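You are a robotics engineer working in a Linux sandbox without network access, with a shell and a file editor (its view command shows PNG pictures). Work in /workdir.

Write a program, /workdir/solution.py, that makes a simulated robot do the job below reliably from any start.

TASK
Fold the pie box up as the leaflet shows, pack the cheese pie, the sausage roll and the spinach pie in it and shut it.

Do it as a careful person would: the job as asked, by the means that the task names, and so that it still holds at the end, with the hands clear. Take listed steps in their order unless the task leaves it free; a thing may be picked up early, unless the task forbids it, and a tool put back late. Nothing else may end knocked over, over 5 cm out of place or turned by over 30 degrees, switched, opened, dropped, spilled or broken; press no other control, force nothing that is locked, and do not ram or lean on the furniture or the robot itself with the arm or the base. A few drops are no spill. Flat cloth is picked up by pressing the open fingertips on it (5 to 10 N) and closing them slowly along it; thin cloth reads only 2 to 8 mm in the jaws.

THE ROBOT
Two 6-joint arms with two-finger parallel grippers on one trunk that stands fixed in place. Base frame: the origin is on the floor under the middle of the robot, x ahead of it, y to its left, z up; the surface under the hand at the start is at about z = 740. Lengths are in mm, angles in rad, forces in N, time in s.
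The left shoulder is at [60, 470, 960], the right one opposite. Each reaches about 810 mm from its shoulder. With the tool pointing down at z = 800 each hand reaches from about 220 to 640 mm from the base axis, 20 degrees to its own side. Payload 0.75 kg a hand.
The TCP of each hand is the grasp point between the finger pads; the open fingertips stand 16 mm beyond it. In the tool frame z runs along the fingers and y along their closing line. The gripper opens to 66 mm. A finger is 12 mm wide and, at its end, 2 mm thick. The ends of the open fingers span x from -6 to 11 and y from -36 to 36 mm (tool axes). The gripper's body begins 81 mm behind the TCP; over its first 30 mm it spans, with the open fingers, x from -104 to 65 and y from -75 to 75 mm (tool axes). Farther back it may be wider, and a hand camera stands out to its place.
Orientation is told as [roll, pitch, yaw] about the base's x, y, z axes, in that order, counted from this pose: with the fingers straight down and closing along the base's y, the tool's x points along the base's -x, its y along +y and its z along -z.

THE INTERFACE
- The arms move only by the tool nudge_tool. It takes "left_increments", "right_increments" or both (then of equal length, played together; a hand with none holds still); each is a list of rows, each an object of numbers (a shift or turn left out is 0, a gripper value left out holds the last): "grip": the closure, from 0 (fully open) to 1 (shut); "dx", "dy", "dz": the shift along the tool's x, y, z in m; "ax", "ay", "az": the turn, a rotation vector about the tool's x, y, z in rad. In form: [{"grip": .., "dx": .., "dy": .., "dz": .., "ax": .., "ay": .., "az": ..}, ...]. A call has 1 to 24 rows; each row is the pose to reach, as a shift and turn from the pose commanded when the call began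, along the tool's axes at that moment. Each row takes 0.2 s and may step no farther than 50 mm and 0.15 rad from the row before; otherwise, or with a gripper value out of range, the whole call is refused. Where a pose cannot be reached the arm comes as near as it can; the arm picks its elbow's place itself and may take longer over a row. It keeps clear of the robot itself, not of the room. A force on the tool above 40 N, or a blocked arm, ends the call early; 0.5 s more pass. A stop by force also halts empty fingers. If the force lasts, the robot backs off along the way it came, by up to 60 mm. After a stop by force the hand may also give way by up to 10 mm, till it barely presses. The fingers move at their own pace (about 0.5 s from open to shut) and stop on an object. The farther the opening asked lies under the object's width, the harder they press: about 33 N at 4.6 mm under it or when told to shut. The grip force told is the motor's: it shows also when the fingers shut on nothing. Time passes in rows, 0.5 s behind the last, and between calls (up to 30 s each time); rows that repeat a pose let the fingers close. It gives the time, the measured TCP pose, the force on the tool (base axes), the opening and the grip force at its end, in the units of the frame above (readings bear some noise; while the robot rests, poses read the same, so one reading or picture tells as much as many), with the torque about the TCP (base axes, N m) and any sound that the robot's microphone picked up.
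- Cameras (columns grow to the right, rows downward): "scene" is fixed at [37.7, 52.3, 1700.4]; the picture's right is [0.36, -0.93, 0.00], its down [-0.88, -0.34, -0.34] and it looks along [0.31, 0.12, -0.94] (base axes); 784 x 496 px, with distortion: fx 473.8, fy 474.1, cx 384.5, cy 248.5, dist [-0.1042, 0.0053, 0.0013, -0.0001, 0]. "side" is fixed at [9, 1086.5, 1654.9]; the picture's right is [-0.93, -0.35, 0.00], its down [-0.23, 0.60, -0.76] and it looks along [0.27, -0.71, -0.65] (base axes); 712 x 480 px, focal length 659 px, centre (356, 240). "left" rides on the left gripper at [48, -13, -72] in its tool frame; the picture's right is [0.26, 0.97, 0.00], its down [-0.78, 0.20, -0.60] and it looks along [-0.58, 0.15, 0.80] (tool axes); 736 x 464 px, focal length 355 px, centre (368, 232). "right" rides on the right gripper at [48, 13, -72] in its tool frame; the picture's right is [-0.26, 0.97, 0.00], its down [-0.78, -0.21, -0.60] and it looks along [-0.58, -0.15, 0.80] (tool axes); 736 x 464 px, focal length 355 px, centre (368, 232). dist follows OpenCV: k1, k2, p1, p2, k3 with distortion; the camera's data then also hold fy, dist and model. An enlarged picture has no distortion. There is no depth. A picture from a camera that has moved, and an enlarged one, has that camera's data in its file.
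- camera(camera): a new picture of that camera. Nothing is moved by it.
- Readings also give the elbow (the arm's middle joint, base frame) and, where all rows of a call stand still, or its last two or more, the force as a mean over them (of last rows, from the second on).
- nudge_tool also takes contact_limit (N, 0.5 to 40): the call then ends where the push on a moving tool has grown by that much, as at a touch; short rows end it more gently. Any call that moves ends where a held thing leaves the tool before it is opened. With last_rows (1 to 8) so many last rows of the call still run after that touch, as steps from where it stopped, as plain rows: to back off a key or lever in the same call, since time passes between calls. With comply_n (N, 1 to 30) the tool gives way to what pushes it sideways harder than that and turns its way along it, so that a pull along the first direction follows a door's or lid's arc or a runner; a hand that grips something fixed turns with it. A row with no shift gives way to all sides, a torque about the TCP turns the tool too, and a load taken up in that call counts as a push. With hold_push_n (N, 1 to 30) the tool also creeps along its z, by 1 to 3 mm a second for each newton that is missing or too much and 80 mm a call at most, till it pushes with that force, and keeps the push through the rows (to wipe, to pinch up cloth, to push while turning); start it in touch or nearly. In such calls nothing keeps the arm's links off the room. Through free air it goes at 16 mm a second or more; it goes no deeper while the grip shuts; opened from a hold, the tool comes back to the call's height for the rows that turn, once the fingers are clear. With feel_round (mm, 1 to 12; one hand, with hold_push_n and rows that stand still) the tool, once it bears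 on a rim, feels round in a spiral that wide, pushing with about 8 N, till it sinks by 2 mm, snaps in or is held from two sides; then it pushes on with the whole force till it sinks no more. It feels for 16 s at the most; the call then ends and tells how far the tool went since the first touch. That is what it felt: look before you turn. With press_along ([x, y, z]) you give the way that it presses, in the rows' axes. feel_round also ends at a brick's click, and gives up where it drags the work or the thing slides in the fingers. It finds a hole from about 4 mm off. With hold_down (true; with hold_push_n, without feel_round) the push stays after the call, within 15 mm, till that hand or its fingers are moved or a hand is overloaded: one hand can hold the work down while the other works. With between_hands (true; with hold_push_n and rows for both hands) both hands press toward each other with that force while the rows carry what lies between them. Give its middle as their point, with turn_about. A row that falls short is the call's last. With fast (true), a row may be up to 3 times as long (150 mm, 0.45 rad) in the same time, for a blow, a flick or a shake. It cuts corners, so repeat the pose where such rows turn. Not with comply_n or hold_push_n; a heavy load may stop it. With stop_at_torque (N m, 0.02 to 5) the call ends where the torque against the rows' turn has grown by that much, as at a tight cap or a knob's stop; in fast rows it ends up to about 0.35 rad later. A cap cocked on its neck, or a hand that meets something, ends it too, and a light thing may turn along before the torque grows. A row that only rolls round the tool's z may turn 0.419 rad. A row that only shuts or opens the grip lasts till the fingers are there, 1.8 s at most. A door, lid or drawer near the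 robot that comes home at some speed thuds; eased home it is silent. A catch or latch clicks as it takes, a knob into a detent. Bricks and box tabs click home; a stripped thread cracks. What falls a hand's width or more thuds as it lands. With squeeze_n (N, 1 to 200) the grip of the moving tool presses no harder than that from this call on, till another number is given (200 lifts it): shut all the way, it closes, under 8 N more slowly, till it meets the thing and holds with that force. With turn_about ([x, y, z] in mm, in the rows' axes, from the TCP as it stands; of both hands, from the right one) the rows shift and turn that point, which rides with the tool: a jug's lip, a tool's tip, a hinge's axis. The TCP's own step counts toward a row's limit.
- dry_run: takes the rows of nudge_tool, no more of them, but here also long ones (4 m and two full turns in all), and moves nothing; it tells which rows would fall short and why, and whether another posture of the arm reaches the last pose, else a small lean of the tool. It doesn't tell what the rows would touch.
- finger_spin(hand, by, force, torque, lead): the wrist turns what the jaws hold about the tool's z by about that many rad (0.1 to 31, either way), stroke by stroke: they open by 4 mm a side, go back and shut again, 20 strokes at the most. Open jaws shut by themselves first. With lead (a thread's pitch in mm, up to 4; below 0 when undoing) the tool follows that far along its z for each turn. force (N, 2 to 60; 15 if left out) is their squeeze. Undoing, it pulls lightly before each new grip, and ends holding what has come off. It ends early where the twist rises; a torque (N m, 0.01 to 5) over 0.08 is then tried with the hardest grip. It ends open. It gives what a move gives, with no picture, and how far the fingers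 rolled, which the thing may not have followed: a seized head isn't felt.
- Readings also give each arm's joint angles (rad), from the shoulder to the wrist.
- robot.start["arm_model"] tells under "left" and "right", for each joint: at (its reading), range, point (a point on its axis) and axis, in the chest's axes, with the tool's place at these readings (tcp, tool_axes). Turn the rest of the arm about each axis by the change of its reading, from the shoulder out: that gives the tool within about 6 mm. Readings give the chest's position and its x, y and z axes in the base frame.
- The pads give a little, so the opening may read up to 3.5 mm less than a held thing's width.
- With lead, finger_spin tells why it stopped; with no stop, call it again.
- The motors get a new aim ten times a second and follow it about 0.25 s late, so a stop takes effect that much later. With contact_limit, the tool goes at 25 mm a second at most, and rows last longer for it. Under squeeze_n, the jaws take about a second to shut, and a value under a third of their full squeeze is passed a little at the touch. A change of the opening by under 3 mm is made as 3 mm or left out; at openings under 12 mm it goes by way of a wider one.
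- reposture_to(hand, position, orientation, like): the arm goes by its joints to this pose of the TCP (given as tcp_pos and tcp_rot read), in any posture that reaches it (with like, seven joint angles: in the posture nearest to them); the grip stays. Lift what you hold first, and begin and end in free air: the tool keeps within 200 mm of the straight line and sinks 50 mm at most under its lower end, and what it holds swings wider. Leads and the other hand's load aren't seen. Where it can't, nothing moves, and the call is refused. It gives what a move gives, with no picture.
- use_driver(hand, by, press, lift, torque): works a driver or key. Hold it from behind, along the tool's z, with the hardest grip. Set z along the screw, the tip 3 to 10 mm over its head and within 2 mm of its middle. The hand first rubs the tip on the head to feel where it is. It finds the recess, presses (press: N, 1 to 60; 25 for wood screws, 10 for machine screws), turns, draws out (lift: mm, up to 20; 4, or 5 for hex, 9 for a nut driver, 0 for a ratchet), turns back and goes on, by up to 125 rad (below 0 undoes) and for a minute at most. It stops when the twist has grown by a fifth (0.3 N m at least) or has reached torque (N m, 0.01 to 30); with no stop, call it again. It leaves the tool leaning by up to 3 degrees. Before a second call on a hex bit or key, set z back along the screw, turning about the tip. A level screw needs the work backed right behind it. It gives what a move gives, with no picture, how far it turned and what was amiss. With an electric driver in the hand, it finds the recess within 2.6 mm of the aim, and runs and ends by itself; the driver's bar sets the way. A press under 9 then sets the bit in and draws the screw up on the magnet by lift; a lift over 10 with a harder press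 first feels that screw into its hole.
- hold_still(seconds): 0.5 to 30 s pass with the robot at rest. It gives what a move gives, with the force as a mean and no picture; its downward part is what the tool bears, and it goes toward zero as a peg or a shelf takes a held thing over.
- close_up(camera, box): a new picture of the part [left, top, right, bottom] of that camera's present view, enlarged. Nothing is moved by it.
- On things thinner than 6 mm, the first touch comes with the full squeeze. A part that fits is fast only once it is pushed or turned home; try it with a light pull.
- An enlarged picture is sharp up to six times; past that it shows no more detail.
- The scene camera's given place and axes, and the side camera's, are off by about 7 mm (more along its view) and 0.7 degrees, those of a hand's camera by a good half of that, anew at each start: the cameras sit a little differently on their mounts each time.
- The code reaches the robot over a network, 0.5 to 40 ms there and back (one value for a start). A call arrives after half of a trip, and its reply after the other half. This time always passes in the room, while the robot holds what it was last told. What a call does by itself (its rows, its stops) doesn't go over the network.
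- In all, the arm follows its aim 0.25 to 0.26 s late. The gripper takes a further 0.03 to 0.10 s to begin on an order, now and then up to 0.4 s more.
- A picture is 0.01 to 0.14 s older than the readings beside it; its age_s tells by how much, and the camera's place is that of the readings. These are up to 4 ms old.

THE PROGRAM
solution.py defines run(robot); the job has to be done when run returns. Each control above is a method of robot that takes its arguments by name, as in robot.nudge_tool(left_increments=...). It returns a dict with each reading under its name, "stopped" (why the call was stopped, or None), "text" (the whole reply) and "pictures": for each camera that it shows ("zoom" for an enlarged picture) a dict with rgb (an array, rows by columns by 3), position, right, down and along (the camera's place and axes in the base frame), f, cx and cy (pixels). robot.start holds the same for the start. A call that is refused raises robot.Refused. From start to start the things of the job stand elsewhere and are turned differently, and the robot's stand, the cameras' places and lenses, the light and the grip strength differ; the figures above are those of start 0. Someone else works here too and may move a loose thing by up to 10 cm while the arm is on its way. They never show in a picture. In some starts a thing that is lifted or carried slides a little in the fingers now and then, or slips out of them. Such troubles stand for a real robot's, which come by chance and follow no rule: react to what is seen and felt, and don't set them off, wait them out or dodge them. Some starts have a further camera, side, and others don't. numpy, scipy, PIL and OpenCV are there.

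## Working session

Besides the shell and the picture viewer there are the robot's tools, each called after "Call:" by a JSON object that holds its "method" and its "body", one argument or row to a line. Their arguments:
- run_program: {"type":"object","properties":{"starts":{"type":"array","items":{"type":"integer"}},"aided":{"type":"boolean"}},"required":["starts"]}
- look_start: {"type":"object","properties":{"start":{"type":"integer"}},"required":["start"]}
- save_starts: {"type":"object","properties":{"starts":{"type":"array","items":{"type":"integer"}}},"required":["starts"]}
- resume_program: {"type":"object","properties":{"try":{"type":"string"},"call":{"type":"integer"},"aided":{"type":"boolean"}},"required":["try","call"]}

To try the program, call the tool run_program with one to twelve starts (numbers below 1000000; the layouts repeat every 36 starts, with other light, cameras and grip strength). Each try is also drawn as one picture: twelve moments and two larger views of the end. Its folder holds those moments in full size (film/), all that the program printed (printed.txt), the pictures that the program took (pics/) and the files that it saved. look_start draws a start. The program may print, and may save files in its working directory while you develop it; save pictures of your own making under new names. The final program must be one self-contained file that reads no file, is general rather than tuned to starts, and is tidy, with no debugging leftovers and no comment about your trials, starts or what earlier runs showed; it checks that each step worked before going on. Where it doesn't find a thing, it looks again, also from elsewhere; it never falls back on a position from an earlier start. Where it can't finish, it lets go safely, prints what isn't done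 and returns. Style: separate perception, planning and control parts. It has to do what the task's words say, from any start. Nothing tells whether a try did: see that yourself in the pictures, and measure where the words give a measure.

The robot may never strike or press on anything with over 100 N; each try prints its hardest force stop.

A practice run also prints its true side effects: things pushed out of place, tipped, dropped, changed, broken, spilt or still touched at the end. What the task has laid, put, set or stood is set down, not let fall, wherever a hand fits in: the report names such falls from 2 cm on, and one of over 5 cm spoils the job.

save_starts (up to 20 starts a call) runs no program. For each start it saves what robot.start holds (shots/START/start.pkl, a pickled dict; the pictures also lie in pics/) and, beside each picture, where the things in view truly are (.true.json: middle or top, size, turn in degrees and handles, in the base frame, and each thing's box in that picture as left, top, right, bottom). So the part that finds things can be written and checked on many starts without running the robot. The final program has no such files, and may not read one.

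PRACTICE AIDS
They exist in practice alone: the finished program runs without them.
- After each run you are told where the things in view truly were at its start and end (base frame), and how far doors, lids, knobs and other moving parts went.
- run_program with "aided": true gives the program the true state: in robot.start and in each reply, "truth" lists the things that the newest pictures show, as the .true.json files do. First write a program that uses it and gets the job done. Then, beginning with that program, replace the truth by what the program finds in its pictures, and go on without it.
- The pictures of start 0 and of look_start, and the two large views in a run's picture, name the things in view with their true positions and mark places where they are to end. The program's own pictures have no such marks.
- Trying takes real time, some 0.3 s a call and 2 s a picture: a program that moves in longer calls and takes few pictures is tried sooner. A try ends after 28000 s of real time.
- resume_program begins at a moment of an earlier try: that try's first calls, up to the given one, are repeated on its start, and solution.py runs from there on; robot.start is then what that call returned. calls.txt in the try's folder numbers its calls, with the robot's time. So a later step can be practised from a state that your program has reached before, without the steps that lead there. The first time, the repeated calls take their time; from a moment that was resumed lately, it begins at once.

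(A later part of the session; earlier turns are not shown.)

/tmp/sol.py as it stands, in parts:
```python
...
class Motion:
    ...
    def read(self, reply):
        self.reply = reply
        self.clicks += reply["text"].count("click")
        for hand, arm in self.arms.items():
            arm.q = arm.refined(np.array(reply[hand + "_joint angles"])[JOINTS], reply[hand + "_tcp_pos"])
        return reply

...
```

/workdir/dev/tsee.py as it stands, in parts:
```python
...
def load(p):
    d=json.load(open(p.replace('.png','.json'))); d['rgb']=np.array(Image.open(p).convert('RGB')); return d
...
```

```bash
cd /workdir && cat src/f_see.py src/g_find.py
```

```text
CARD_WARMTH = 0.35


class View:
    """A picture without distortion and the pose of its camera, with what it shows of card, of shading and of the arms.

    Card is told from the grey table and the black arms by its warm colour. The colour cast and the brightness are
    taken from the part of the picture around the focus points.
    """

    def __init__(self, picture, pose, focus, slack=0.0):
        self.pose, self.slack, self.f = pose, slack, picture["f"]
        self.centre = vec(picture["cx"], picture["cy"]) - 0.5
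        rgb = cv2.GaussianBlur(picture["rgb"].astype(np.float32), (0, 0), 0.8) + 6
        self.size = np.array(rgb.shape[1::-1])
        self.light = np.log(rgb.mean(2))
        self.scale = norm(np.mean(focus, 0) - pose.p) / self.f
        warmth = np.log(rgb[..., 0] / rgb[..., 2])
        pixels = self.project(focus)
        x0, y0 = np.clip(pixels.min(0) - 25, 0, self.size - 120).astype(int)
        x1, y1 = np.clip(pixels.max(0) + 25, (x0 + 120, y0 + 120), self.size).astype(int)
        near, light = warmth[y0:y1:3, x0:x1:3], self.light[y0:y1:3, x0:x1:3]
        self.card = (warmth - np.median(near[near < np.percentile(near, 10) + 0.14])) / CARD_WARMTH
        dark = (self.light < np.percentile(light, 80) - 0.8) & (self.card < 0.55)
        hidden = cv2.morphologyEx(dark.astype(np.uint8), cv2.MORPH_OPEN, self.disc(3))
        self.hidden = cv2.dilate(cv2.morphologyEx(hidden, cv2.MORPH_CLOSE, self.disc(8)), self.disc(3))
        self.shrink = max(1, round(1.6 / self.scale))
        self.vote = np.clip((self.card - 0.5) / 0.3, -1, 1) * (1 - self.hidden) * (self.card < 1.7)
        self.coarse_vote = self.shrunk(self.vote)

    def shrunk(self, layer):
        columns, rows = self.size // self.shrink
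        part = layer[:rows * self.shrink, :columns * self.shrink].astype(np.float32)
        return cv2.resize(part, (columns, rows), interpolation=cv2.INTER_AREA)

    def disc(self, mm):
        side = 2 * max(1, round(mm / self.scale / 2)) + 1
        return cv2.getStructuringElement(cv2.MORPH_ELLIPSE, (side, side))

    def project(self, points):
        local = (np.asarray(points, float) - self.pose.p) @ self.pose.R
        return local[..., :2] / np.maximum(local[..., 2:], 8) * self.f + self.centre

    @staticmethod
    def sample(layer, pixels, outside=0):
        return cv2.remap(layer, pixels.astype(np.float32), None, cv2.INTER_LINEAR, borderValue=outside)

    def mask(self, shapes, shrink=1):
        """Where the convex hulls of these sets of points lie in the picture."""
        mask = np.zeros(self.size[::-1] // shrink, np.uint8)
        for shape in shapes:
            pixels = np.clip((self.project(shape) + 0.5) / shrink - 0.5, -2000, 2000)
            cv2.fillConvexPoly(mask, cv2.convexHull(np.int32(pixels * 16)), 1, shift=4)
        return mask

    def cover(self, shapes, votes):
        """The sum of a shrunk layer over these shapes, in square mm."""
        mask = self.mask(shapes, self.shrink)
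        return cv2.mean(votes, mask)[0] * cv2.countNonZero(mask) * (self.scale * self.shrink) ** 2

    def from_above(self, layer, low, high, z, grid):
        """A layer as it lies on the level z between two corners; rows run along x and columns along y."""
        x, y = np.meshgrid(*(np.arange(a, b, grid) for a, b in zip(low, high)), indexing="ij")
        smooth = cv2.GaussianBlur(layer.astype(np.float32), (0, 0), max(0.3, 0.4 * grid / self.scale))
        return cv2.remap(smooth, self.project(np.dstack([x, y, np.full(x.shape, z)])).astype(np.float32), None,
                         cv2.INTER_LINEAR, borderMode=cv2.BORDER_REPLICATE)


def blank_map():
    """For each square millimetre of the flat blank, the number of the panel that covers it."""
    chart = np.full((600, 600), -1, np.int16)
    for number, panel in enumerate(PANELS.values()):
        cv2.fillPoly(chart, [np.int32((panel.corners[:, 1::-1] + 299.5) * 16)], number, shift=4)
    return chart


BLANK_MAP = blank_map()
RIM = np.vstack([panel.rim for panel in PANELS.values()])
RIM_NORMALS = np.vstack([panel.normals for panel in PANELS.values()])
RIM_OWNERS = np.concatenate([[number] * len(panel.rim) for number, panel in enumerate(PANELS.values())])


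class Edges:
    """The points of the box's edges that a view should show, each with the way out of its panel across the sight."""

    def __init__(self, box, view, every=1):
        frames = list(box.frames().values())
        self.R, self.p = np.array([f.R for f in frames]), np.array([f.p for f in frames])
        self.eye, owners = view.pose.p, RIM_OWNERS[::every]
        R = self.R[owners]
        points = np.einsum("nij,nj->ni", R, RIM[::every]) + self.p[owners]
        outward, up = np.einsum("nij,nj->ni", R, RIM_NORMALS[::every]), R[:, :, 2]
        rays = points - self.eye
        ranges = np.linalg.norm(rays, axis=1)
        across = np.cross(np.cross(up, outward), rays / ranges[:, None])
        length = np.linalg.norm(across, axis=1)
        across *= (np.sign((across * outward).sum(1)) / np.maximum(length, 1e-6))[:, None]
        points += up * np.sign((across * up).sum(1))[:, None]
        pixels = view.project(points)
        keep = (length > 0.3) & (rays @ view.pose.R[:, 2] > 30) & ((pixels > 4) & (pixels < view.size - 5)).all(1)
        points, across, owners, up, ranges = (a[keep] for a in (points, across, owners, up, ranges))
        beyond = (self.hits(points + 2.5 * across) - 1) * ranges
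        before = (self.hits(points - 0.7 * across) - 1) * ranges
        beyond[owners, np.arange(len(owners))] = before[owners, np.arange(len(owners))] = np.inf
        flush = (np.abs(beyond) < 8) & (np.abs(self.R[:, :, 2] @ up.T) > 0.93)
        keep = (before.min(0) > -3) & (beyond.min(0) > -6) & ~flush.any(0)
        self.outer = np.isinf(beyond.min(0))[keep]
        self.points, self.across, self.owners = points[keep], across[keep], owners[keep]

    def hits(self, targets):
        """For each panel and target, the share of the way from the eye to the target at which the panel is met."""
        eye = np.einsum("kji,kj->ki", self.R, self.eye - self.p)[:, None]
        rays = (targets - self.eye) @ self.R
        shares = (1 - eye[..., 2]) / np.where(rays[..., 2] == 0, 1e-9, rays[..., 2])
        cells = np.clip(eye[..., :2] + shares[..., None] * rays[..., :2] + 300, 0, 599).astype(int)
        met = BLANK_MAP[cells[..., 0], cells[..., 1]] == np.arange(len(PANELS))[:, None]
        return np.where(met & (shares > 0), shares, np.inf)

    def responses(self, view, reach):
        """Offsets across the edges, how much each looks like the edge (0 to 1), and which points are not hidden."""
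        step = max(0.4, 0.65 * view.scale)
        count = int(np.ceil(reach / step)) + 6
        offsets = np.arange(-count, count + 1) * step
        if not len(self.points):
            return offsets[6:-6], np.zeros((0, len(offsets) - 12)), np.zeros(0, bool)
        start = view.project(self.points)
        pixels = start[:, None] + (view.project(self.points + self.across) - start)[:, None] * offsets[:, None]
        card, light = np.clip(view.sample(view.card, pixels), 0, 1.15), view.sample(view.light, pixels)
        hidden = view.sample(view.hidden, pixels, 1)[:, 6:-6] > 0
        outline = card[:, 4:-8] - card[:, 8:-4]
        shading = np.abs(light[:, 5:-7] - light[:, 7:-5] - (light[:, :-12] - light[:, 12:]) / 6)
        strength = np.where(self.outer[:, None], np.maximum(outline, 0), shading / (shading + 0.08))
        return offsets[6:-6], strength * ~hidden, ~hidden[:, hidden.shape[1] // 2]


def outlines(box):
    return [frame(PANELS[name].corners) for name, frame in box.frames().items()]


def hanging_on(name):
    """The numbers of a panel and of all that hang on it."""
    names = {name}
    for other, panel in PANELS.items():
        if panel.parent in names:
            names.add(other)
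    return [number for number, other in enumerate(PANELS) if other in names]


def climb(score, x, strides):
    """Changes one unknown at a time by its stride, for as long as the score grows."""
    best = score(x)
    for _ in range(8):
        before = best
        for i, stride in strides.items():
            for change in (stride, -stride):
                trial = x + change * np.eye(len(x))[i]
                value = score(trial)
                if value > best:
                    best, x = value, trial
                    break
        if best == before:
            break
    return x


class Fit:
    """Fits the box to views. Its pose may be off by so many mm and by so many rad about a point of its own, the pivot;
    each crease may be off by so many degrees."""

    def __init__(self, views, box, pose_doubt, doubts, pivot=(0, 0, 0)):
        self.views, self.prior, self.pivot = views, box, box.pose(pivot)
        self.names = [name for name in PANELS if doubts.get(name)]
        shifts = [view.slack for view in views for _ in range(3)]
        self.doubt = np.maximum(np.r_[pose_doubt, [doubts[name] for name in self.names], shifts], 1e-6)
        self.x = np.zeros(len(self.doubt))
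        self.creases = {name: 6 + i for i, name in enumerate(self.names)}
        self.covariance, self.matched, self.missed = np.diag(self.doubt ** 2), 0, 0

    def box_at(self, x, view=None):
        """The box for these unknowns; for a view, moved by as much as that view's camera is off."""
        pose = Pose(self.pivot + x[:3], turn(x[3:6])) @ (self.prior.pose + -self.pivot)
        if view is not None:
            pose += x[self.shift_of(view)]
        return Box(pose, {**self.prior.angles, **{n: self.prior.angles[n] + x[i] for n, i in self.creases.items()}})

    def shift_of(self, view):
        first = 6 + len(self.names) + 3 * self.views.index(view)
        return slice(first, first + 3)

    @property
    def box(self):
        return self.box_at(self.x)

    @property
    def agreement(self):
        """The share of the outline in view that is found where it should be."""
        return self.matched / (self.matched + self.missed + 3)

    def spread(self, name):
        """How far the crease's angle is still in doubt."""
        return float(np.sqrt(self.covariance[self.creases[name], self.creases[name]]))

    def cover(self, x):
        shapes = outlines(self.box_at(x))
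        return sum(view.cover(shapes, view.coarse_vote) for view in self.views) - 25 * np.sum((x / self.doubt) ** 2)

    def shading(self, x):
        score = 0.0
        for view in self.views:
            edges = Edges(self.box_at(x, view), view, 2)
            _, strength, clear = edges.responses(view, 1.5)
            score += np.sum((strength.max(1, initial=0) - 0.35)[clear])
        return score

    def climb(self, indices, steps):
        lever = np.r_[1, 1, 1, 150, 150, 150, [rad(150) if name in ("back", "lid") else rad(70) for name in self.names]]
        for step in steps:
            self.x = climb(self.cover, self.x, {i: step / lever[i] for i in indices if step / lever[i] < 2 * self.doubt[i]})

    def scan(self, name, edges=True):
        """Tries a crease at all angles that it may have."""
        i, angle = self.creases[name], self.prior.angles[name]
        step = 1.5 if name in ("back", "lid", "front") and edges else 3.0
        best = -np.inf, self.x
        for change in np.arange(max(-2.5 * self.doubt[i], -6 - angle), min(2.5 * self.doubt[i], 140 - angle), step):
            x = self.x.copy()
            x[i] = change
            best = max(best, (self.cover(x) / 40 + (self.shading(x) if edges else 0), x), key=lambda pair: pair[0])
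        self.x = best[1]

    def slopes(self, edges, view):
        """How far each edge point moves across the sight with each unknown."""
        J = np.zeros((len(edges.points), len(self.x)))
        J[:, :3] = J[:, self.shift_of(view)] = edges.across
        J[:, 3:6] = np.cross(edges.points - self.pivot - self.x[:3], edges.across)
        for name, i in self.creases.items():
            number, panel = list(PANELS).index(name), PANELS[name]
            frame = Pose(edges.p[number], edges.R[number])
            moved = np.cross(frame.R @ panel.axis, edges.points - frame(panel.pivot))
            J[:, i] = (moved * edges.across).sum(1) * rad(1) * np.isin(edges.owners, hanging_on(name))
        return J

    def refine(self, reaches, without=()):
        """Draws the box's edges to the nearest edges in the views, searching ever less far."""
        skipped = [number for name in without for number in hanging_on(name)]
        for reach in reaches:
            rows, self.matched, self.missed = [], 0, 0
            for view in self.views:
                edges = Edges(self.box_at(self.x, view), view)
                offsets, strength, clear = edges.responses(view, reach)
                clear &= ~np.isin(edges.owners, skipped)
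                strength = strength * np.exp(-0.5 * (offsets / reach) ** 2)
                peak = strength.max(1, initial=0)
                hill = np.maximum(strength - 0.6 * peak[:, None], 0)
                hill *= np.abs(offsets - offsets[strength.argmax(1)][:, None]) < 3.5 * (offsets[1] - offsets[0])
                found = hill @ offsets / (hill.sum(1) + 1e-9)
                good = clear & (peak > 0.3)
                weight = np.where(edges.outer, 1.0, 0.25) / max(1.0, view.scale / 0.7) ** 2
                rows.append(np.c_[self.slopes(edges, view), found, weight][good])
                self.matched += int(np.sum(good & edges.outer))
                self.missed += int(np.sum(clear & ~good & edges.outer))
            rows = np.vstack(rows)
            J, found, step = rows[:, :-2] * self.doubt, rows[:, -2], np.zeros(len(self.x))
            for _ in range(4):
                weight = rows[:, -1] / (1 + ((found - J @ step) / (0.3 * reach)) ** 2)
                scaled = np.linalg.inv((J.T * weight) @ J + np.eye(len(step)))
                step = scaled @ (J.T @ (weight * found) - self.x / self.doubt)
            self.x, self.covariance = self.x + step * self.doubt, scaled * np.outer(self.doubt, self.doubt)

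    def solve(self):
        moving = [i for i in range(6 + len(self.names)) if self.doubt[i] > 1e-5]
        unsure = [name for name, i in self.creases.items() if self.doubt[i] >= 8]
        self.climb([i for i in moving if i < 6], (32, 16, 8))
        for name in unsure:
            self.scan(name, edges=False)
        self.climb(moving, (8, 4, 2))
        small = [name for name in unsure if name not in ("back", "front")]
        if small:
            self.refine((5, 3), without=small)
        for name in small:
            self.scan(name)
        self.refine((5, 4, 3, 2.5, 2, 2))
        return self


def lying(mm, degrees):
    """The doubt about the pose of a box that lies on the table."""
    return vec(mm, mm, 0, 0, 0, rad(degrees))


def floating(mm, degrees):
    return vec(mm, mm, mm, *[rad(degrees)] * 3)


def find_box(views, angles, doubts):
    """Searches the whole table for a box with its creases at about these angles."""
    view, low, high = views[0], (200, -350), (620, 560)
    mass = cv2.GaussianBlur(np.maximum(view.from_above(view.vote, low, high, TABLE + 10, 10), 0), (0, 0), 7)
    middle = np.add(low, 10 * np.array(np.unravel_index(mass.argmax(), mass.shape)))
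    own_middle = np.mean([shape.mean(0) for shape in outlines(Box(Pose(), angles))], 0)
    fits = []
    for yaw in rad(np.arange(0, 360, 20)):
        pose = on_table(*(middle - (turn((0, 0, yaw)) @ own_middle)[:2]), yaw)
        fits.append(Fit(views, Box(pose, angles), lying(100, 40), doubts))
        fits[-1].climb((0, 1), (30, 15))
    best = sorted(fits, key=lambda fit: -fit.cover(fit.x))[:4]
    return max((fit.solve() for fit in best), key=lambda fit: fit.matched - fit.missed)


TRAY_SIZE = vec(140, 280)
LEAFLET_WIDTH = 420
LEAFLET_LEAN = rad(24)
SEARCHED = vec(170, -600), vec(720, 400)


def find_leaflet(view):
    """The middle of the leaflet's foot: the nearest long straight line across the back of the table."""
    low, high, grid = vec(530, -400), vec(820, 650), 2.0
    light = view.from_above(view.light, low, high, TABLE, grid)
    open_table = cv2.erode(np.uint8(view.from_above(view.vote, low, high, TABLE, grid) < -0.7), np.ones((5, 5)))
    along, across = (np.abs(cv2.Sobel(light, -1, *order)) / 8 for order in ((0, 1), (1, 0)))
    line = cv2.dilate(np.clip((along - 2 * across) / 0.025, 0, 1).astype(np.float32), np.ones((3, 1))) * open_table
    supports = {}
    for slope in np.tan(rad(np.arange(-12, 12.1, 0.5))):
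        shear = vec(1, 0, 0, slope, 1, -slope * line.shape[1] / 2).reshape(2, 3)
        sheared = cv2.warpAffine(line, shear, line.shape[::-1], flags=cv2.INTER_LINEAR | cv2.WARP_INVERSE_MAP)
        supports[slope] = cv2.blur(sheared, (int(LEAFLET_WIDTH / grid), 1), borderType=cv2.BORDER_CONSTANT)
    slope = max(supports, key=lambda slope: np.sum(supports[slope].max(1) ** 4))
    strong = np.nonzero(supports[slope].max(1) > 0.5)[0]
    if not len(strong):
        return None
    row, column = strong[0] + 1, supports[slope][strong[0]:strong[0] + 8].sum(0).argmax()
    return on_table(*(low + grid * vec(row + slope * (column - line.shape[1] / 2), column)), -np.arctan(slope))


def rounded(length, width, radius):
    """The outline of a rectangle with round corners."""
    angles = rad(np.arange(7.5, 360, 15))
    directions = np.c_[np.cos(angles), np.sin(angles)]
    return np.sign(directions) * (vec(length, width) / 2 - radius) + radius * directions


def best_match(layer, low, grid, inner, outer, weights, yaws):
    """The score and the pose at which a pattern, with a weight within inner and one out to outer, suits a layer best."""
    half, best = int(np.linalg.norm(outer, axis=1).max() / grid) + 1, (-np.inf, None)
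    padded = cv2.copyMakeBorder(layer.astype(np.float32), *[half] * 4, cv2.BORDER_CONSTANT)
    for yaw in rad(yaws):
        pattern = np.zeros((2 * half + 1, 2 * half + 1), np.float32)
        for outline, weight in zip((outer, inner), weights[::-1]):
            corners = (outline @ turn((0, 0, yaw))[:2, :2].T)[:, ::-1] / grid + half
            cv2.fillConvexPoly(pattern, np.int32(corners * 16), weight, shift=4)
        scores = cv2.matchTemplate(padded, pattern / np.abs(pattern).sum(), cv2.TM_CCORR)
        if scores.max() > best[0]:
            best = scores.max(), on_table(*(low + grid * np.array(np.unravel_index(scores.argmax(), scores.shape))), yaw)
    return best


def find_tray(view):
    """The tray's pose, by its dark rim."""
    grid = 3.0
    light = view.from_above(view.light, *SEARCHED, TABLE + 7, grid)
    rim = np.clip(cv2.morphologyEx(light, cv2.MORPH_BLACKHAT, np.ones((7, 7))) / 0.2, 0, 1)
    score, pose = best_match(rim, SEARCHED[0], grid, rounded(*(TRAY_SIZE - 18), 2), rounded(*(TRAY_SIZE - 2), 6), (0, 1),
                             np.arange(0, 180, 2))
    return pose if score > 0.45 else None


class Pastry:
    """A kind of pastry: its length, width and height, and the radius of its corners."""

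    def __init__(self, length, width, height, radius):
        self.length, self.width, self.height, self.radius = length, width, height, radius
        self.round = length == width
        rings = [(self.outline(-inset), z) for inset, z in ((2, 4), (0, 8), (0, height - 3), (5, height + 3))]
        self.points = np.vstack([np.c_[ring, np.full(len(ring), z)] for ring, z in rings])
        self.solid = block(-length / 2, length / 2, -width / 2, width / 2, 0, height + 4, 15)

    def outline(self, margin=0):
        return rounded(self.length + 2 * margin, self.width + 2 * margin, self.radius + margin)


PASTRIES = {"cheese pie": Pastry(64, 54, 21, 9), "spinach pie": Pastry(54, 54, 20, 27), "sausage roll": Pastry(87, 33, 22, 14)}


def crust(view, box):
    """From 1 where the view shows pastry to -1 where it doesn't; 0 where an arm or the box is in the way."""
    warmth = cv2.morphologyEx(cv2.GaussianBlur(view.card, (0, 0), 0.6 / view.scale), cv2.MORPH_CLOSE, view.disc(6))
    eye, screens = view.pose.p, []
    for name, frame in box.frames().items():
        outside = frame.inverse()(eye)[2] < 0
        if name in ("lid", "tuck") or "wing" in name or outside and name.split()[-1] in ("front", "back", "outer"):
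            screens.append(frame(PANELS[name].corners))
    level = 1.0 + 0.6 * cv2.dilate(view.mask(outlines(box)), view.disc(6))
    return np.clip((warmth - level) / 0.25, -1, 1) * (1 - view.hidden) * (1 - view.mask(screens))


def find_pastries(view, box, leaflet, names):
    """The poses of those named pastries that the view shows."""
    low, grid = SEARCHED[0], 2.5
    layer = view.from_above(crust(view, box), *SEARCHED, TABLE + 14, grid)
    x, y = low[:, None, None] + grid * np.indices(layer.shape)
    layer[leaflet.inverse()(np.dstack([x, y, np.full(x.shape, TABLE)]))[..., 0] > 0] = -1
    if layer.max() < 0.5:
        return {}
    rows, columns = np.nonzero(layer > 0.5)
    first = np.maximum([rows.min() - 12, columns.min() - 12], 0)
    layer, low = layer[first[0]:rows.max() + 12, first[1]:columns.max() + 12].copy(), low + grid * first
    found = {}
    while len(found) < len(names):
        matches = {name: best_match(layer, low, grid, kind.outline(), kind.outline(9), (1, -1),
                                    [0] if kind.round else np.arange(0, 180, 6))
                   for name, kind in PASTRIES.items() if name in names and name not in found}
        name = max(matches, key=lambda name: matches[name][0])
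        score, pose = matches[name]
        if score < 0.45:
            break
        found[name] = pose
        corners = (pose(np.c_[PASTRIES[name].outline(2), np.zeros(24)])[:, :2] - low)[:, ::-1] / grid
        cv2.fillConvexPoly(layer, np.int32(corners * 16), -1, shift=4)
    return found


def fit_pastry(view, box, name, pose):
    """The pastry's pose near the given one, and the share of its shape there that the view shows as pastry."""
    kind, votes = PASTRIES[name], view.shrunk(crust(view, box))

    def moved(x):
        return pose @ Pose((x[0], x[1], 0), turn((0, 0, x[2])))

    def score(x):
        return view.cover([moved(x)(kind.points)], votes) - 0.1 * (x[0] ** 2 + x[1] ** 2) - 100 * x[2] ** 2

    x = np.zeros(3)
    for step in (8, 4, 2, 1, 0.5):
        x = climb(score, x, {0: step, 1: step} if kind.round else {0: step, 1: step, 2: step / 30})
    return moved(x), score(x) / max(view.cover([moved(x)(kind.points)], np.ones_like(votes)), 1000)


class Sighting:
    """Where one view puts the blank, and how sure that is, allowing for the play of what carries the camera."""

    def __init__(self, fit, play):
        self.camera, self.pose = fit.views[0].pose, fit.box.pose
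        carried = np.eye(6)
        carried[:3, 3:] = -cross_matrix(self.pose.p - self.camera.p)
        carried *= play * vec(1, 1, 1, 0.005, 0.005, 0.005)
        self.whiten = np.linalg.inv(np.linalg.cholesky(fit.covariance[:6, :6] + carried @ carried.T))

    def error(self, camera, blank):
        """How ill it agrees with the camera and the blank being at these poses."""
        expected = self.camera @ camera.inverse() @ blank
        return self.whiten @ np.r_[expected.p - self.pose.p, turn_vector(expected.R @ self.pose.R.T)]


def calibrate(arms, overview, sightings):
    """Finds the joints' offsets and where the arms and the cameras truly sit, from views of the blank.

    sightings lists for each hand its posture, its camera's place on the tool and the Sighting. The arms are put right;
    the poses of the scene camera and of the blank are returned.
    """
    arm_doubt = np.r_[rad([0.4, 0.4, 0.4, 2, 2, 2]), 3, 3, 3, [0.007] * 3, 2, 2, 2, [0.007] * 3]
    doubt = np.r_[30, 30, 0.1, 7, 7, 10, [0.012] * 3, arm_doubt, arm_doubt]
    start = on_table(*overview.pose.p[:2], Box(overview.pose).yaw)

    def apply(x):
        x = x * doubt
        for arm, own in zip(arms.values(), x[9:].reshape(2, -1)):
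            shoulder = Pose(arm.shoulder)
            arm.offsets, arm.mount = own[:6], small_pose(own[6:12])
            arm.stand = shoulder @ small_pose(own[12:]) @ shoulder.inverse()
        return overview.camera @ small_pose(x[3:9]), start @ small_pose(vec(x[0], x[1], 0, 0, 0, x[2]))

    def errors(x):
        camera, blank = apply(x)
        return np.concatenate([x, overview.error(camera, blank)] + [
            sighting.error(arm.pose(q) @ lens @ arm.mount, blank)
            for hand, arm in arms.items() for q, lens, sighting in sightings[hand]])

    return apply(least_squares(errors, np.zeros(len(doubt)), loss="soft_l1", f_scale=2.5, ftol=1e-4).x)
```

```bash
cd /workdir && cat src/g2_eyes.py dev/hook.py mk lg st fk dev/ed.py; ls dev
```

```text
def camera_pose(picture):
    return Pose(picture["position"], nearest_rotation(np.array([picture[key] for key in ("right", "down", "along")]).T))


class Eyes:
    """Takes the pictures and finds the things in them."""

    def __init__(self, motion):
        self.motion, self.arms = motion, motion.arms
        self.pictures = dict(motion.robot.start["pictures"])
        for name in ("scene",) + HANDS:
            if name not in self.pictures:
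                self.pictures[name] = motion.robot.camera(camera=name)["pictures"][name]
        self.scene = camera_pose(self.pictures["scene"])

    def enlarged(self, camera, box=None):
        height, width = self.pictures[camera]["rgb"].shape[:2]
        reply = self.motion.robot.close_up(camera=camera, box=[int(edge) for edge in box or (0, 0, width, height)])
        return reply["pictures"]["zoom"]

    def overhead(self, focus, margin=40):
        """The scene camera's view of some points."""
        picture = self.pictures["scene"]
        local = self.scene.inverse()(focus)
        pixels = local[:, :2] / local[:, 2:] * picture["f"] + (picture["cx"], picture["cy"])
        size = np.array(picture["rgb"].shape[1::-1])
        low, high = pixels.min(0), pixels.max(0)
        half = size / 2 * min(1.0, np.max((high - low + 2 * margin * picture["f"] / local[:, 2].mean()) / size))
        middle = np.clip((low + high) / 2, half, size - half)
        return View(self.enlarged("scene", [*(middle - half), *(middle + half)]), self.scene, focus, 0.7)

    def lens(self, hand, picture):
        """Where a picture says that a hand's camera sits on the tool."""
        return self.arms[hand].nominal(self.arms[hand].q).inverse() @ camera_pose(picture)

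    def from_hand(self, hand, focus, slack=1.5):
        arm, picture = self.arms[hand], self.enlarged(hand)
        view = View(picture, arm.pose() @ self.lens(hand, picture) @ arm.mount, focus, slack)
        view.lens = self.lens(hand, picture)
        return view

    def faces(self, hand, point):
        """Whether a point is near and before a hand's camera."""
        local = self.arms[hand].pose().inverse()(point) - (48, 0, -72)
        return norm(local) < 380 and unit(local) @ vec(-0.58, 0, 0.81) > 0.6

    def table(self):
        corners = [(x, y, TABLE) for x in (200, 720) for y in (-450, 550)]
        return self.overhead(np.array(corners, float))

    def box(self, box, pose_doubt, doubts, pivot):
        """A fit of the box, starting from what is believed of it."""
        focus = np.vstack(outlines(box))
        views = [self.overhead(focus, 25 + 1.5 * pose_doubt[0])]
        views += [self.from_hand(hand, focus) for hand in HANDS if self.faces(hand, box.pose((0, 0, 30)))]
        return Fit(views, box, pose_doubt, doubts, pivot).solve()

    def sight_blank(self, hand, box):
        """What a hand's camera makes of the flat blank, for calibrating; None if it isn't seen well."""
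        view = self.from_hand(hand, np.vstack(outlines(box)), 0)
        fit = Fit([view], box, floating(25, 5), {}).solve()
        if fit.agreement < 0.75 or fit.matched < 50:
            return None
        return self.arms[hand].q.copy(), view.lens, Sighting(fit, 0.9)

# ---------------------------------------------------------------- dev hook
import pickle, time, os, traceback
np.set_printoptions(precision=1, suppress=True, linewidth=200)
_LOG=open('log.txt','w')
def log(*a):
    _LOG.write(' '.join(str(x) for x in a)+'\n'); _LOG.flush()
TN={'front wall':'front','back wall':'back','lid':'lid','tuck flap':'tuck'}
for _s in('left','right'): TN.update({_s+' front ear':_s+' front ear',_s+' back ear':_s+' back ear',_s+' outer wall':_s+' outer',_s+' wall top':_s+' top',_s+' inner wall':_s+' inner',_s+' lid wing':_s+' wing'})
SH={n:{'front':'FW','back':'BW','lid':'LID','tuck':'TK'}.get(n) or ''.join(w[0] for w in n.split()).upper() for n in PANELS}
class T: box=None; ang={}; mid={}; pies={}; n=0; looks=[]; pics=[]; mute=set(); cpu=0
def fv(v): return '[%s]'%' '.join('%.0f'%x for x in v)
def note_truth(r):
    pts={}
    for t in r.get('truth') or []:
        n=t['name']
        if n=='pie box': T.box=on_table(*t['centre'][:2],rad(t['yaw'])); T.tilt=t['tilt']; pts['floor']=t['centre']
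        elif n[8:] in TN and n.startswith('pie box'): T.ang[TN[n[8:]]]=t['now']; pts[TN[n[8:]]]=t['centre']
        elif n in PASTRIES or n=='pastry tray': T.pies[n]=t
    if 'floor' in pts and T.tilt>1:
        F=own_frames(T.ang); k=[n for n in pts if n in('floor','front','back','lid','tuck','left outer','right outer','left wing','right wing')]
        mid=lambda n:(PANELS[n].corners.min(0)+PANELS[n].corners.max(0))/2
        A=np.array([F[n](mid(n)) for n in k]); B=np.array([pts[n] for n in k],float)
        if len(k)>3:
            R=Rotation.align_vectors(B-B.mean(0),A-A.mean(0))[0].as_matrix(); T.box=Pose(np.array(pts['floor'])-R@UP,R)
def tbox(): return Box(T.box,T.ang)
def st(b,thr=3.5):
    tl=deg(np.arccos(min(1,b.pose.R[2,2])))
    return 'box(%.0f,%.0f,%.0f)%s '%(*b.pose.p[:2],deg(b.yaw),' z%.0f tilt%.0f'%(b.pose.p[2]-TABLE,tl) if tl>1 else '')+' '.join('%s=%.0f'%(SH[n],a) for n,a in b.angles.items() if abs(a)>thr and not(n in T.mute and abs(a-90)<4))
def pies():
    return ' '.join('%s%s/%d/%d'%(k[:2],fv(T.box.inverse()(t['centre'])),(t['yaw']-deg(Box(T.box).yaw)+90)%180-90,t['tilt']) for k,t in T.pies.items() if k in PASTRIES and norm(T.box.inverse()(t['centre']))<130)
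class Proxy:
    def __init__(s,r): s.r=r; s.start=r.start; s.Refused=r.Refused; note_truth(r.start)
    def __getattr__(s,n):
        def f(**k):
            r=getattr(s.r,n)(**k); T.n+=1; note_truth(r); s.job.trace(n,k,r); return r
        return f
_View=View.__init__
def _view(s,picture,pose,focus,slack=0.0):
    _View(s,picture,pose,focus,slack); s.meta=dict(n=T.n,p=pose.p,R=pose.R,focus=np.array(focus),slack=slack,f=picture['f'],cx=picture['cx'],cy=picture['cy']); T.pics.append(s.meta)
View.__init__=_view
_solve=Fit.solve
def _s(s): T.fit=s; return _solve(s)
Fit.solve=_s
raw=lambda b:(b.pose.p,b.pose.R,dict(b.angles))
class Dev(Job):
    TRIES=2
    def __init__(s,robot):
        p=Proxy(robot); p.job=s; s.trace=lambda *a:None; super().__init__(p); del s.trace; s.last=''
    def trace(s,n,k,r):
        if n not in('nudge_tool','reposture_to','hold_still'): return
        snd=[l[:110] for l in r['text'].split('\n') if any(x in l for x in('sound','heard','out of reach'))]
        now=st(tbox()) if T.box else ''
        if now!=s.last or snd or r['stopped']:
            o=[]
            for h in HANDS:
                if h+'_increments' in k:
                    a=s.hands.arms[h]; q=np.array(r[h+'_joint angles'])[JOINTS]; B=T.box or s.box.pose
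                    o.append('%s%s w%.0f F%s'%(h[0],fv(B.inverse()(a.pose(q)(TIP))),r[h+'_width'],fv(B.R.T@r[h+'_contact_force'])))
            log('    #%d t%.0f'%(T.n,r['time_s']),*o,now,(r['stopped'] or '')[:90],*snd); s.last=now
    def perceive(s,box,pose_doubt,doubts,pivot):
        T.pics=[]; t=time.process_time(); err=None
        if TRUTH:
            fit=s.eyes.box(box,pose_doubt,doubts,pivot); b=fit.box; ag='ag%.2f/%d'%(fit.agreement,fit.matched)
        else:
            ag=''
            try: b=super().perceive(box,pose_doubt,doubts,pivot); ag="ag%.2f/%d"%(T.fit.agreement,T.fit.matched)
            except Trouble as e: b=box; err=e
        if T.box:
            tb=tbox(); d=tb.pose.inverse()@b.pose; e=['%s%+.0f'%(SH[n],b.angles[n]-a) for n,a in tb.angles.items() if abs(b.angles[n]-a)>4]
            log('  look #%d v%d %s %.1fs d%s r%s'%(T.n,len(T.pics),ag,time.process_time()-t,fv(d.p),fv(deg(turn_vector(d.R)))),*e,'LOST' if err else '')
        else: log('  look #%d'%T.n,st(b),'LOST' if err else '')
        T.looks.append(dict(pics=T.pics,prior=raw(box),pose_doubt=pose_doubt,doubts=doubts,pivot=pivot,truth=raw(tbox()) if T.box else None,step=s.step,got=raw(b),pies=dict(T.pies),arms={h:(a.pose().p,a.pose().R,s.hands.width(h)) for h,a in s.hands.arms.items()},holds=list(s.holds),q={h:a.q.copy() for h,a in s.hands.arms.items()}))
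        if err: raise err
        return tbox() if TRUTH else b
    def spot(s,hand,name):
        p=super().spot(hand,name); t=T.pies.get(name)
        if t: log('  spot #%d'%T.n,name,'scene',fv(s.world.pastries[name].p[:2]-t['centre'][:2]),'hand',p and fv(p.p[:2]-t['centre'][:2]),p and '%.0f'%((deg(Box(p).yaw)-t['yaw']+90)%180-90))
        return p
    def attempt(s,name,step,creases):
        s.step=name; log('== %s  #%d t%.0f cpu%.0f'%(name,T.n,s.hands.reply['time_s'],time.process_time()),st(tbox()) if T.box else '',pies() if T.box else '')
        if STOP and name.startswith(STOP): raise StopIteration
        def g():
            try: step()
            except Exception as e: log('!! %s: %s'%(name,e),'<'.join(f.name for f in traceback.extract_tb(e.__traceback__)[:0:-1])); raise
        super().attempt(name,g,creases)
        T.mute|={n for n in PANELS if any(n.startswith(x) and 'wing' not in n for x in s.locked)}
        if name.startswith('find'):
            for h,a in s.hands.arms.items(): log('  cal',h,deg(a.offsets),a.mount.p,a.stand(a.shoulder)-a.shoulder)
            if T.box and s.box: d=T.box.inverse()@s.box.pose; log('  blank err',d.p,deg(turn_vector(d.R)),'leaflet',s.world.leaflet.p,'tray',s.world.tray and s.world.tray.p,list(s.world.pastries))
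        s.states=getattr(s,'states',{}); h=s.hands
        s.states[T.n]=pickle.dumps(pack_state((s.world,s.holds,s.locked,s.surveyed,s.eyes.scene,h.aim,h.goal,h.way,h.sure,{k:(a.offsets,a.mount,a.stand) for k,a in h.arms.items()})))
        pickle.dump(dict(looks=T.looks,states=s.states),open('rec.pkl','wb'))
def pack_state(x):
    if isinstance(x,dict): return {k:pack_state(v) for k,v in x.items()}
    if isinstance(x,(tuple,list)): return type(x)(pack_state(v) for v in x)
    if isinstance(x,(Pose,Box,World,Hold)): return {'__c':type(x).__name__,**pack_state(vars(x))}
    return x
def unpack_state(x):
    if isinstance(x,dict):
        d={k:unpack_state(v) for k,v in x.items() if k!='__c'}
        if '__c' not in x: return d
        o=object.__new__(globals()[x['__c']]); o.__dict__.update(d); return o
    return type(x)(unpack_state(v) for v in x) if isinstance(x,(tuple,list)) else x
def run(robot):
    j=Dev(robot)
    if STATE:
        h=j.hands; w,j.holds,j.locked,j.surveyed,j.eyes.scene,h.aim,h.goal,h.way,h.sure,cal=unpack_state(pickle.loads(STATE[1])); j.world.__dict__.update(vars(w)); T.n=STATE[0]
        for k,a in h.arms.items(): a.offsets,a.mount,a.stand=cal[k]
        T.ang=dict(j.angles); j.eyes.table(); j.step='resume'
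    try: j.run()
    except StopIteration: pass
    log('END t%.0f cpu%.0f'%(j.hands.reply['time_s'],time.process_time()),st(tbox()) if T.box else '',pies() if T.box else '')
#!/usr/bin/env python3
"""./mk [final] [truth] [stop=NAME] [from=RUN:CALL] [with=file]"""
import sys,glob,pickle,py_compile
a=dict((x.split('=',1)+[True])[:2] for x in sys.argv[1:])
s=''.join(open(f).read() for f in sorted(glob.glob('/workdir/src/*.py'),key=lambda f:f.replace('g2_','gz_')))
if 'final' not in a:
    state=None
    if 'from' in a:
        r,c=map(int,a['from'].split(':')); state=c,pickle.load(open(glob.glob('/workdir/runs/%03d_*/rec.pkl'%r)[0],'rb'))['states'][c]
    s+='\nTRUTH=%r; STOP=%r; STATE=%r\n'%('truth' in a,a.get('stop'),state)+open('/workdir/dev/hook.py').read()
    if 'with' in a: s+=open(a['with']).read()
out=a.get('out','/workdir/solution.py'); open(out,'w').write(s); py_compile.compile(out,doraise=True)
#!/bin/bash
# lg RUN[:START] [sed range] : log lines;  V=1 shows the call traces too, Q=1 hides good looks
r=${1%%:*}; s='*'; [[ $1 == *:* ]] && s=${1##*:}
for d in runs/$(printf %03d $((10#$r)))_start$s; do echo $d
if [ -n "$V" ]; then cat $d/log.txt; else grep -v "^    #" $d/log.txt; fi | if [ -n "$Q" ]; then grep -v "^  look.*\] $\|^  cal\|^  blank"; else cat; fi | sed -n "${2:-1,\$}p" | cut -c1-${W:-200}; done
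#!/usr/bin/env python3
"""st RUN[:START] 'step regex' [first N attempts] : the trace of the steps that match"""
import sys,glob,re
r,_,s=sys.argv[1].partition(':'); N=int(sys.argv[3]) if len(sys.argv)>3 else 9
for d in sorted(x for k in (s.split(',') if s else ['*']) for x in glob.glob('/workdir/runs/%03d_start%s'%(int(r),k))):
    print(d.split('/')[-1]); on=False; n=0; last={}
    for l in open(d+'/log.txt'):
        l=l.rstrip()
        if l.startswith('=='): on=bool(re.search(sys.argv[2],l.split('#')[0])); n+=on; on=on and n<=N; last={}
        if not on or re.match(r'  look.*\] ?$',l): continue
        cur=dict(re.findall(r'(\w+)=(-?\d+)',l))
        if l.startswith('    #'):
            l=re.sub(r'(\w+)=(-?\d+) ?',lambda m:'' if last.get(m[1])==m[2] else m[0],l)+''.join(' %s~0'%k for k in last if k not in cur); l=re.sub(r' t\d+','',l,count=1)[3:]
        if cur or l.startswith('=='): last=cur
        print(l[:200])
#!/bin/bash
# fk N... : offline kinematic runs on two cores
export OMP_NUM_THREADS=1; a=(); b=(); i=0; for n in "$@"; do if ((i++%2)); then b+=($n); else a+=($n); fi; done
python3 dev/fake2.py ${a[@]} > /tmp/fa.txt 2>&1 & sleep 1; python3 dev/fake2.py ${b[@]} > /tmp/fb.txt 2>&1; wait; cat /tmp/fa.txt /tmp/fb.txt | cut -c1-${W:-260}
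# tiny editor: from ed import *; sub(file, old, new)
import glob
def path(f): return glob.glob('/workdir/src/%s*.py'%f)[0] if '/' not in f else f
def sub(f,old,new,count=1):
    p=path(f); s=open(p).read(); assert s.count(old)>=1,('missing',f,old[:60]); assert count!=1 or s.count(old)==1,('many',f,old[:60]); open(p,'w').write(s.replace(old,new))
def cut(f,start,end,new):
    "replace from start up to (not including) end"
    p=path(f); s=open(p).read(); assert s.count(start)==1,('start',f,start,s.count(start)); i=s.index(start); j=s.index(end,i+1) if end else len(s); open(p,'w').write(s[:i]+new+s[j:])
cal1.pkl
cal1.py
cal2.py
cal3.py
cal_s1.py
dp.py
e1.py
e10.py
e11.py
e12.py
e13.py
e14.py
e15.py
e16.py
e17.py
e18.py
e19.py
e2.py
e20.py
e21.py
e22.py
e23.py
e24.py
e3.py
e4.py
e5.py
e6.py
e7.py
e8.py
e9.py
ed.py
fake.py
fake2.py
handerr.py
hook.py
kin.py
leaflets.json
lib0.py
looks.py
mont.py
off.py
sil.py
stiff.py
stiff2.py
stiff3.py
tops.py
trays.json
tsee.py
vis.py
why.py
x0.py
x1.py
x2.py
x3.py
```

```bash
cd /workdir && ./st 64:1,8 'roll and lock the right' 1; ./st 64:17 'raise the back wall' 1
```

```text
064_start1
== roll and lock the right side  #228 t400 cpu27 box(367,143,-83) FW=85 BW=87 LBE=4 RFE=88 RBE=89 RO=47
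 #234 l[-37 -56 41] w1 F[-3 -1 1] box(368,143,-83) FW=86 BW=86 
 #235 l[-37 -53 43] w1 F[-2 -3 1] box(366,141,-83) FW=90 BW=85 
 #236 r[230 -14 76] w50 F[3 -3 1] box(367,141,-83) 
 #238 r[179 -18 66] w50 F[4 -4 1] box(367,141,-83) RO=59
 #239 r[143 -18 74] w50 F[4 -5 2] box(367,141,-83) RFE=89 RO=75
 #240 r[112 -12 78] w56 F[4 -3 1] box(368,141,-83) RFE=90 RBE=90 RO=90 RT=4
 #241 r[77 -4 84] w56 F[6 -4 1] box(370,143,-82) RBE=91 RT=41 RI=12
 #242 r[67 -3 63] w56 F[6 -4 2] box(370,143,-82) RT=74 
 #243 r[70 0 41] w45 F[6 -4 2] box(370,143,-82) RBE=90 RT=97 RI=23
 #244 r[79 3 28] w24 F[6 -5 3] box(371,145,-82) BW=86 RT=102 RI=53
 #245 r[83 4 30] w15 F[5 -4 4] box(371,144,-82) RO=89 RT=100 RI=66
 #246 r[83 4 30] w16 F[5 -4 2] box(371,143,-82) 
 #247 r[83 3 28] w16 F[-7 5 12] box(370,143,-82) RT=99 
 #248 r[83 3 27] w17 F[0 -0 16] box(370,143,-82) RT=100 
 #249 r[82 1 18] w19 F[-6 4 15] box(369,142,-83) RT=99 
 #250 r[80 -0 17] w66 F[-2 1 -3] box(368,141,-83) BW=85 RBE=89 RO=88 RT=86 RI=57
 #251 r[80 -23 82] w66 F[-8 4 -2] box(368,140,-83) FW=91 RFE=88 RBE=88 RO=51 RT=58 RI=37
!! roll and lock the right side: the tabs did not click home lock_side
 #254 r[549 -65 275] w66 F[-0 4 2] box(369,140,-83) FW=90 
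 #256 l[-38 -53 42] w28 F[1 -0 0] box(369,140,-83) FW=86 
  look #261 v1 ag0.95/383 1.1s d[-2 3 0] r[-1 0 -0] RBE+5 RO+36 RT-70 RI-32
064_start8
== roll and lock the right side  #232 t407 cpu26 box(374,145,-82) FW=85 BW=86 RFE=87 RBE=89 RO=48
 #238 l[-36 -63 42] w1 F[-1 -1 1] box(375,142,-82) BW=85 
 #239 l[-36 -59 43] w1 F[-2 -3 2] box(373,145,-81) FW=90 BW=84 
 #240 r[235 -26 76] w50 F[3 -4 2] box(374,144,-81) 
 #242 r[182 -27 64] w50 F[4 -4 1] box(374,144,-81) RFE=88 RO=58
 #243 r[147 -27 72] w50 F[5 -4 0] box(374,144,-81) RFE=89 RO=73
 #244 r[118 -19 79] w56 F[4 -3 1] box(375,144,-81) RFE=90 RO=88
 #245 r[84 -12 82] w56 F[6 -4 0] box(377,147,-80) RBE=91 RO=90 RT=40 RI=12
 #246 r[73 -11 62] w56 F[4 -5 3] box(377,147,-80) RT=78 
 #247 r[73 -7 41] w45 F[5 -3 3] box(377,146,-81) BW=85 RBE=90 RO=89 RT=96 RI=30
 #248 r[82 -4 27] w23 F[6 -4 3] box(377,147,-81) BW=86 RO=90 RT=102 RI=58
 #249 r[88 -5 27] w5 F[7 -5 2] box(378,147,-81) BW=85 RT=78 RI=102
 #250 r[87 -6 28] w6 F[3 -2 2] box(378,147,-80) 
 #251 r[88 -5 26] w6 F[-1 2 11] box(378,147,-81) RT=88 RI=92  heard: click, click
 #252 r[88 -4 27] w22 F[-0 0 -2] box(377,146,-81) BW=87 
064_start17
== raise the back wall  #31 t63 cpu7 box(318,54,-116)
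 #41 l[-222 -37 1] w0 F[4 2 16] r[155 4 1] w0 F[6 -2 6] box(308,141,-102)
 #42 l[-227 -43 45] w0 F[-0 3 -2] r[156 3 51] w0 F[1 0 -3] box(308,142,-102)
 #56 l[-205 -5 1] w0 F[3 6 8] r[178 3 1] w0 F[8 -2 9] box(301,167,-98)
 #77 l[-76 78 33] w66 F[-2 -4 1] box(301,167,-98) LBE=22
 #91 l[-120 87 25] w1 F[0 5 -3] box(299,162,-99) LBE=41
 #92 l[-119 87 25] w1 F[1 4 -2] box(299,163,-99) 
 #93 l[-124 71 33] w1 F[0 2 -1] box(298,163,-99) BW=43 LBE=25
 #94 l[-128 56 33] w1 F[1 1 4] box(298,164,-101) BW=88 LBE~0
 #97 l[-126 52 32] w1 F[3 -4 1] box(414,198,-113) BW=89 LBE=9
 #98 l[-125 43 31] w1 F[-3 4 -2] box(417,195,-110) BW=132 LBE=-17
 #99 l[-123 38 31] w2 F[-2 4 -0] box(408,198,-114) BW=146 LBE=-26 RBE=-7
 #100 box(395,210,-121) z2 tilt2 BW=145 LBE=-23 RBE=-10
 #101 l[-127 44 26] w1 F[4 -2 4] box(409,202,-118) z41 tilt14 BW=109 LBE=6 LT=10 LI=6 RBE~0
 #102 l[-123 48 33] w28 F[1 -2 3] box(407,211,-118) BW=86 LBE=4 LT~0 LI~0
 #103 l[-164 40 52] w28 F[1 -1 -2] box(405,212,-116) BW=84 LBE~0
```

```bash
cd /workdir && python3 - <<'E'
s=open('mk').read()
s=s.replace("r,c=map(int,a['from'].split(':')); state=c,pickle.load(open(glob.glob('/workdir/runs/%03d_*/rec.pkl'%r)[0],'rb'))['states'][c]","r,n,c=map(int,a['from'].split(':')); state=c,pickle.load(open('/workdir/runs/%03d_start%d/rec.pkl'%(r,n),'rb'))['states'][c]").replace("from=RUN:CALL","from=RUN:START:CALL")
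open('mk','w').write(s)
E
sed -n '225,232p' runs/064_start1/calls.txt | cut -c1-150; head -3 runs/064_start1/calls.txt | cut -c1-150; ./st 64:17,5 'roll and lock the right' 1; ./st 64:8 'roll and lock the left' 1
```

```text
225 399.3 s nudge_tool
226 400.4 s nudge_tool
227 400.4 s close_up
228 400.4 s close_up
229 406.7 s nudge_tool
230 411.4 s nudge_tool
231 411.4 s close_up
232 411.4 s close_up
1 2.4 s nudge_tool
2 2.4 s close_up
3 4.2 s reposture_to
064_start17
== roll and lock the right side  #242 t406 cpu28 box(373,145,-82) FW=84 BW=84 RFE=89 RBE=89 RO=46
 #248 l[-41 -62 43] w1 F[-3 -2 1] box(374,145,-82) FW=85 
 #249 l[-42 -59 43] w1 F[-2 -3 1] box(373,144,-82) FW=90 BW=83 
 #251 r[219 -25 59] w50 F[2 -4 2] box(373,143,-82) 
 #252 r[177 -25 63] w50 F[3 -4 1] box(374,144,-82) BW=82 RO=60
 #253 r[140 -25 73] w50 F[3 -3 1] box(374,143,-82) RO=75
 #254 r[110 -15 80] w56 F[3 -2 0] box(374,143,-82) RFE=90 RBE=90 RO=90 RT=5 RI=4
 #255 r[75 -10 84] w56 F[6 -3 2] box(376,145,-81) RT=41 RI=12
 #256 r[64 -8 63] w56 F[5 -4 1] box(376,145,-81) BW=83 RT=65 RI=22
 #257 r[67 -5 41] w45 F[6 -4 2] box(376,146,-81) FW=89 RT=77 RI=45
 #258 r[79 -1 26] w23 F[7 -5 3] box(377,147,-81) FW=90 BW=84 RBE=89 RO=89 RT=83 RI=75
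 #259 r[87 -2 26] w6 F[8 -5 2] box(378,148,-80) FW=89 RBE=90 RO=90 RT=74 RI=106
 #261 r[87 -4 14] w6 F[-1 -0 8] box(377,146,-81) FW=90 RT=81 RI=100
 #262 r[86 -5 8] w6 F[-3 1 8] box(376,144,-82) RT=82 RI=98
 #263 r[87 -6 3] w6 F[-6 4 12] box(375,143,-82) RT=83 
 #264 r[86 -5 7] w66 F[-5 3 -2] box(375,145,-82) RT=81 
 #265 r[85 -32 69] w66 F[-8 4 -2] box(375,144,-82) 
!! roll and lock the right side: the tabs did not click home lock_side
  look #275 v1 ag0.97/465 1.0s d[-4 2 1] r[-0 0 -0] RT-102 RI-77
064_start5
== roll and lock the right side  #212 t379 cpu25 box(375,150,-82) FW=85 BW=87 RFE=90 RBE=89 RO=48
 #218 l[-37 -65 42] w1 F[-2 -1 2] box(373,149,-82) FW=86 BW=86 
 #219 l[-36 -62 42] w1 F[-2 -2 2] box(373,149,-82) FW=90 BW=85 
 #221 r[218 -30 63] w50 F[2 -3 1] box(374,149,-82) 
 #222 r[180 -29 65] w50 F[4 -4 2] box(374,149,-82) RO=59
 #223 r[146 -29 72] w50 F[5 -5 1] box(374,149,-82) RO=74
 #224 r[114 -20 80] w56 F[4 -4 2] box(374,149,-82) RBE=90 RO=90
 #225 r[78 -14 83] w56 F[7 -4 1] box(376,151,-82) RT=40 RI=12
 #226 r[70 -13 61] w56 F[6 -4 2] box(376,151,-82) RT=74 
 #227 r[71 -8 40] w45 F[6 -4 3] box(376,151,-82) RT=99 RI=21
 #228 r[82 -6 29] w24 F[3 -3 2] box(378,153,-81) BW=86 RT=101 RI=56
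 #229 r[83 -6 30] w15 F[7 -5 3] box(377,151,-81) RO=89 RT=99 RI=66
 #231 r[84 -6 28] w16 F[3 -1 14] box(377,152,-81) 
 #233 r[82 -9 17] w19 F[-5 4 15] box(375,149,-82) 
 #234 r[81 -8 16] w66 F[-0 0 -4] box(375,149,-83) BW=85 RBE=89 RO=88 RT=86 RI=57
 #235 r[81 -33 83] w66 F[-8 5 -1] box(375,148,-82) RFE=89 RBE=88 RO=51 RT=57 RI=37
!! roll and lock the right side: the tabs did not click home lock_side
 #236 r[85 -34 83] w66 F[2 -1 -2] box(375,149,-82) 
 #240 l[-36 -62 43] w28 F[1 -0 0] box(375,149,-82) FW=86 
  look #245 v1 ag0.98/301 0.9s d[-1 -5 0] r[-0 -0 -0] RBE+4 RT-16 RI-34
064_start8
== roll and lock the left side  #309 t546 cpu33 box(394,148,-84) z20 tilt12 FW=90 BW=88 LFE=90 LBE=92 LO=49
 #311 r[88 3 33] w6 F[6 -7 2] box(407,149,-72) 
 #314 l[-222 -25 66] w50 F[-0 1 2] box(407,149,-72) LO=48
 #315 l[-182 -23 68] w50 F[-2 -3 0] box(407,149,-72) LO=64
 #316 l[-148 -24 75] w50 F[-3 -2 -1] box(407,149,-72) LO=78
 #317 l[-116 -18 85] w56 F[-3 -2 1] box(407,150,-72) LO=90 LT=4 LI=4
 #318 l[-80 -12 87] w56 F[-5 -2 1] box(410,148,-72) LT=43 LI=12
 #319 l[-71 -9 64] w56 F[-3 -2 2] box(410,148,-72) LT=76 
 #320 l[-72 -4 41] w45 F[-4 -1 3] box(410,148,-72) LO=89 LT=101 LI=23
 #321 l[-82 -1 25] w23 F[-3 -1 2] box(411,147,-72) LBE=91 LO=90 LT=103 LI=57
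 #322 l[-88 -3 26] w5 F[4 0 -2] box(413,147,-73) LBE=90 LT=72 LI=108
 #324 l[-88 -3 24] w6 F[3 2 11] box(412,147,-73) LT=88 LI=92  heard: click, click
 #326 l[-90 -29 87] w22 F[3 1 -1] box(412,148,-73) 
```

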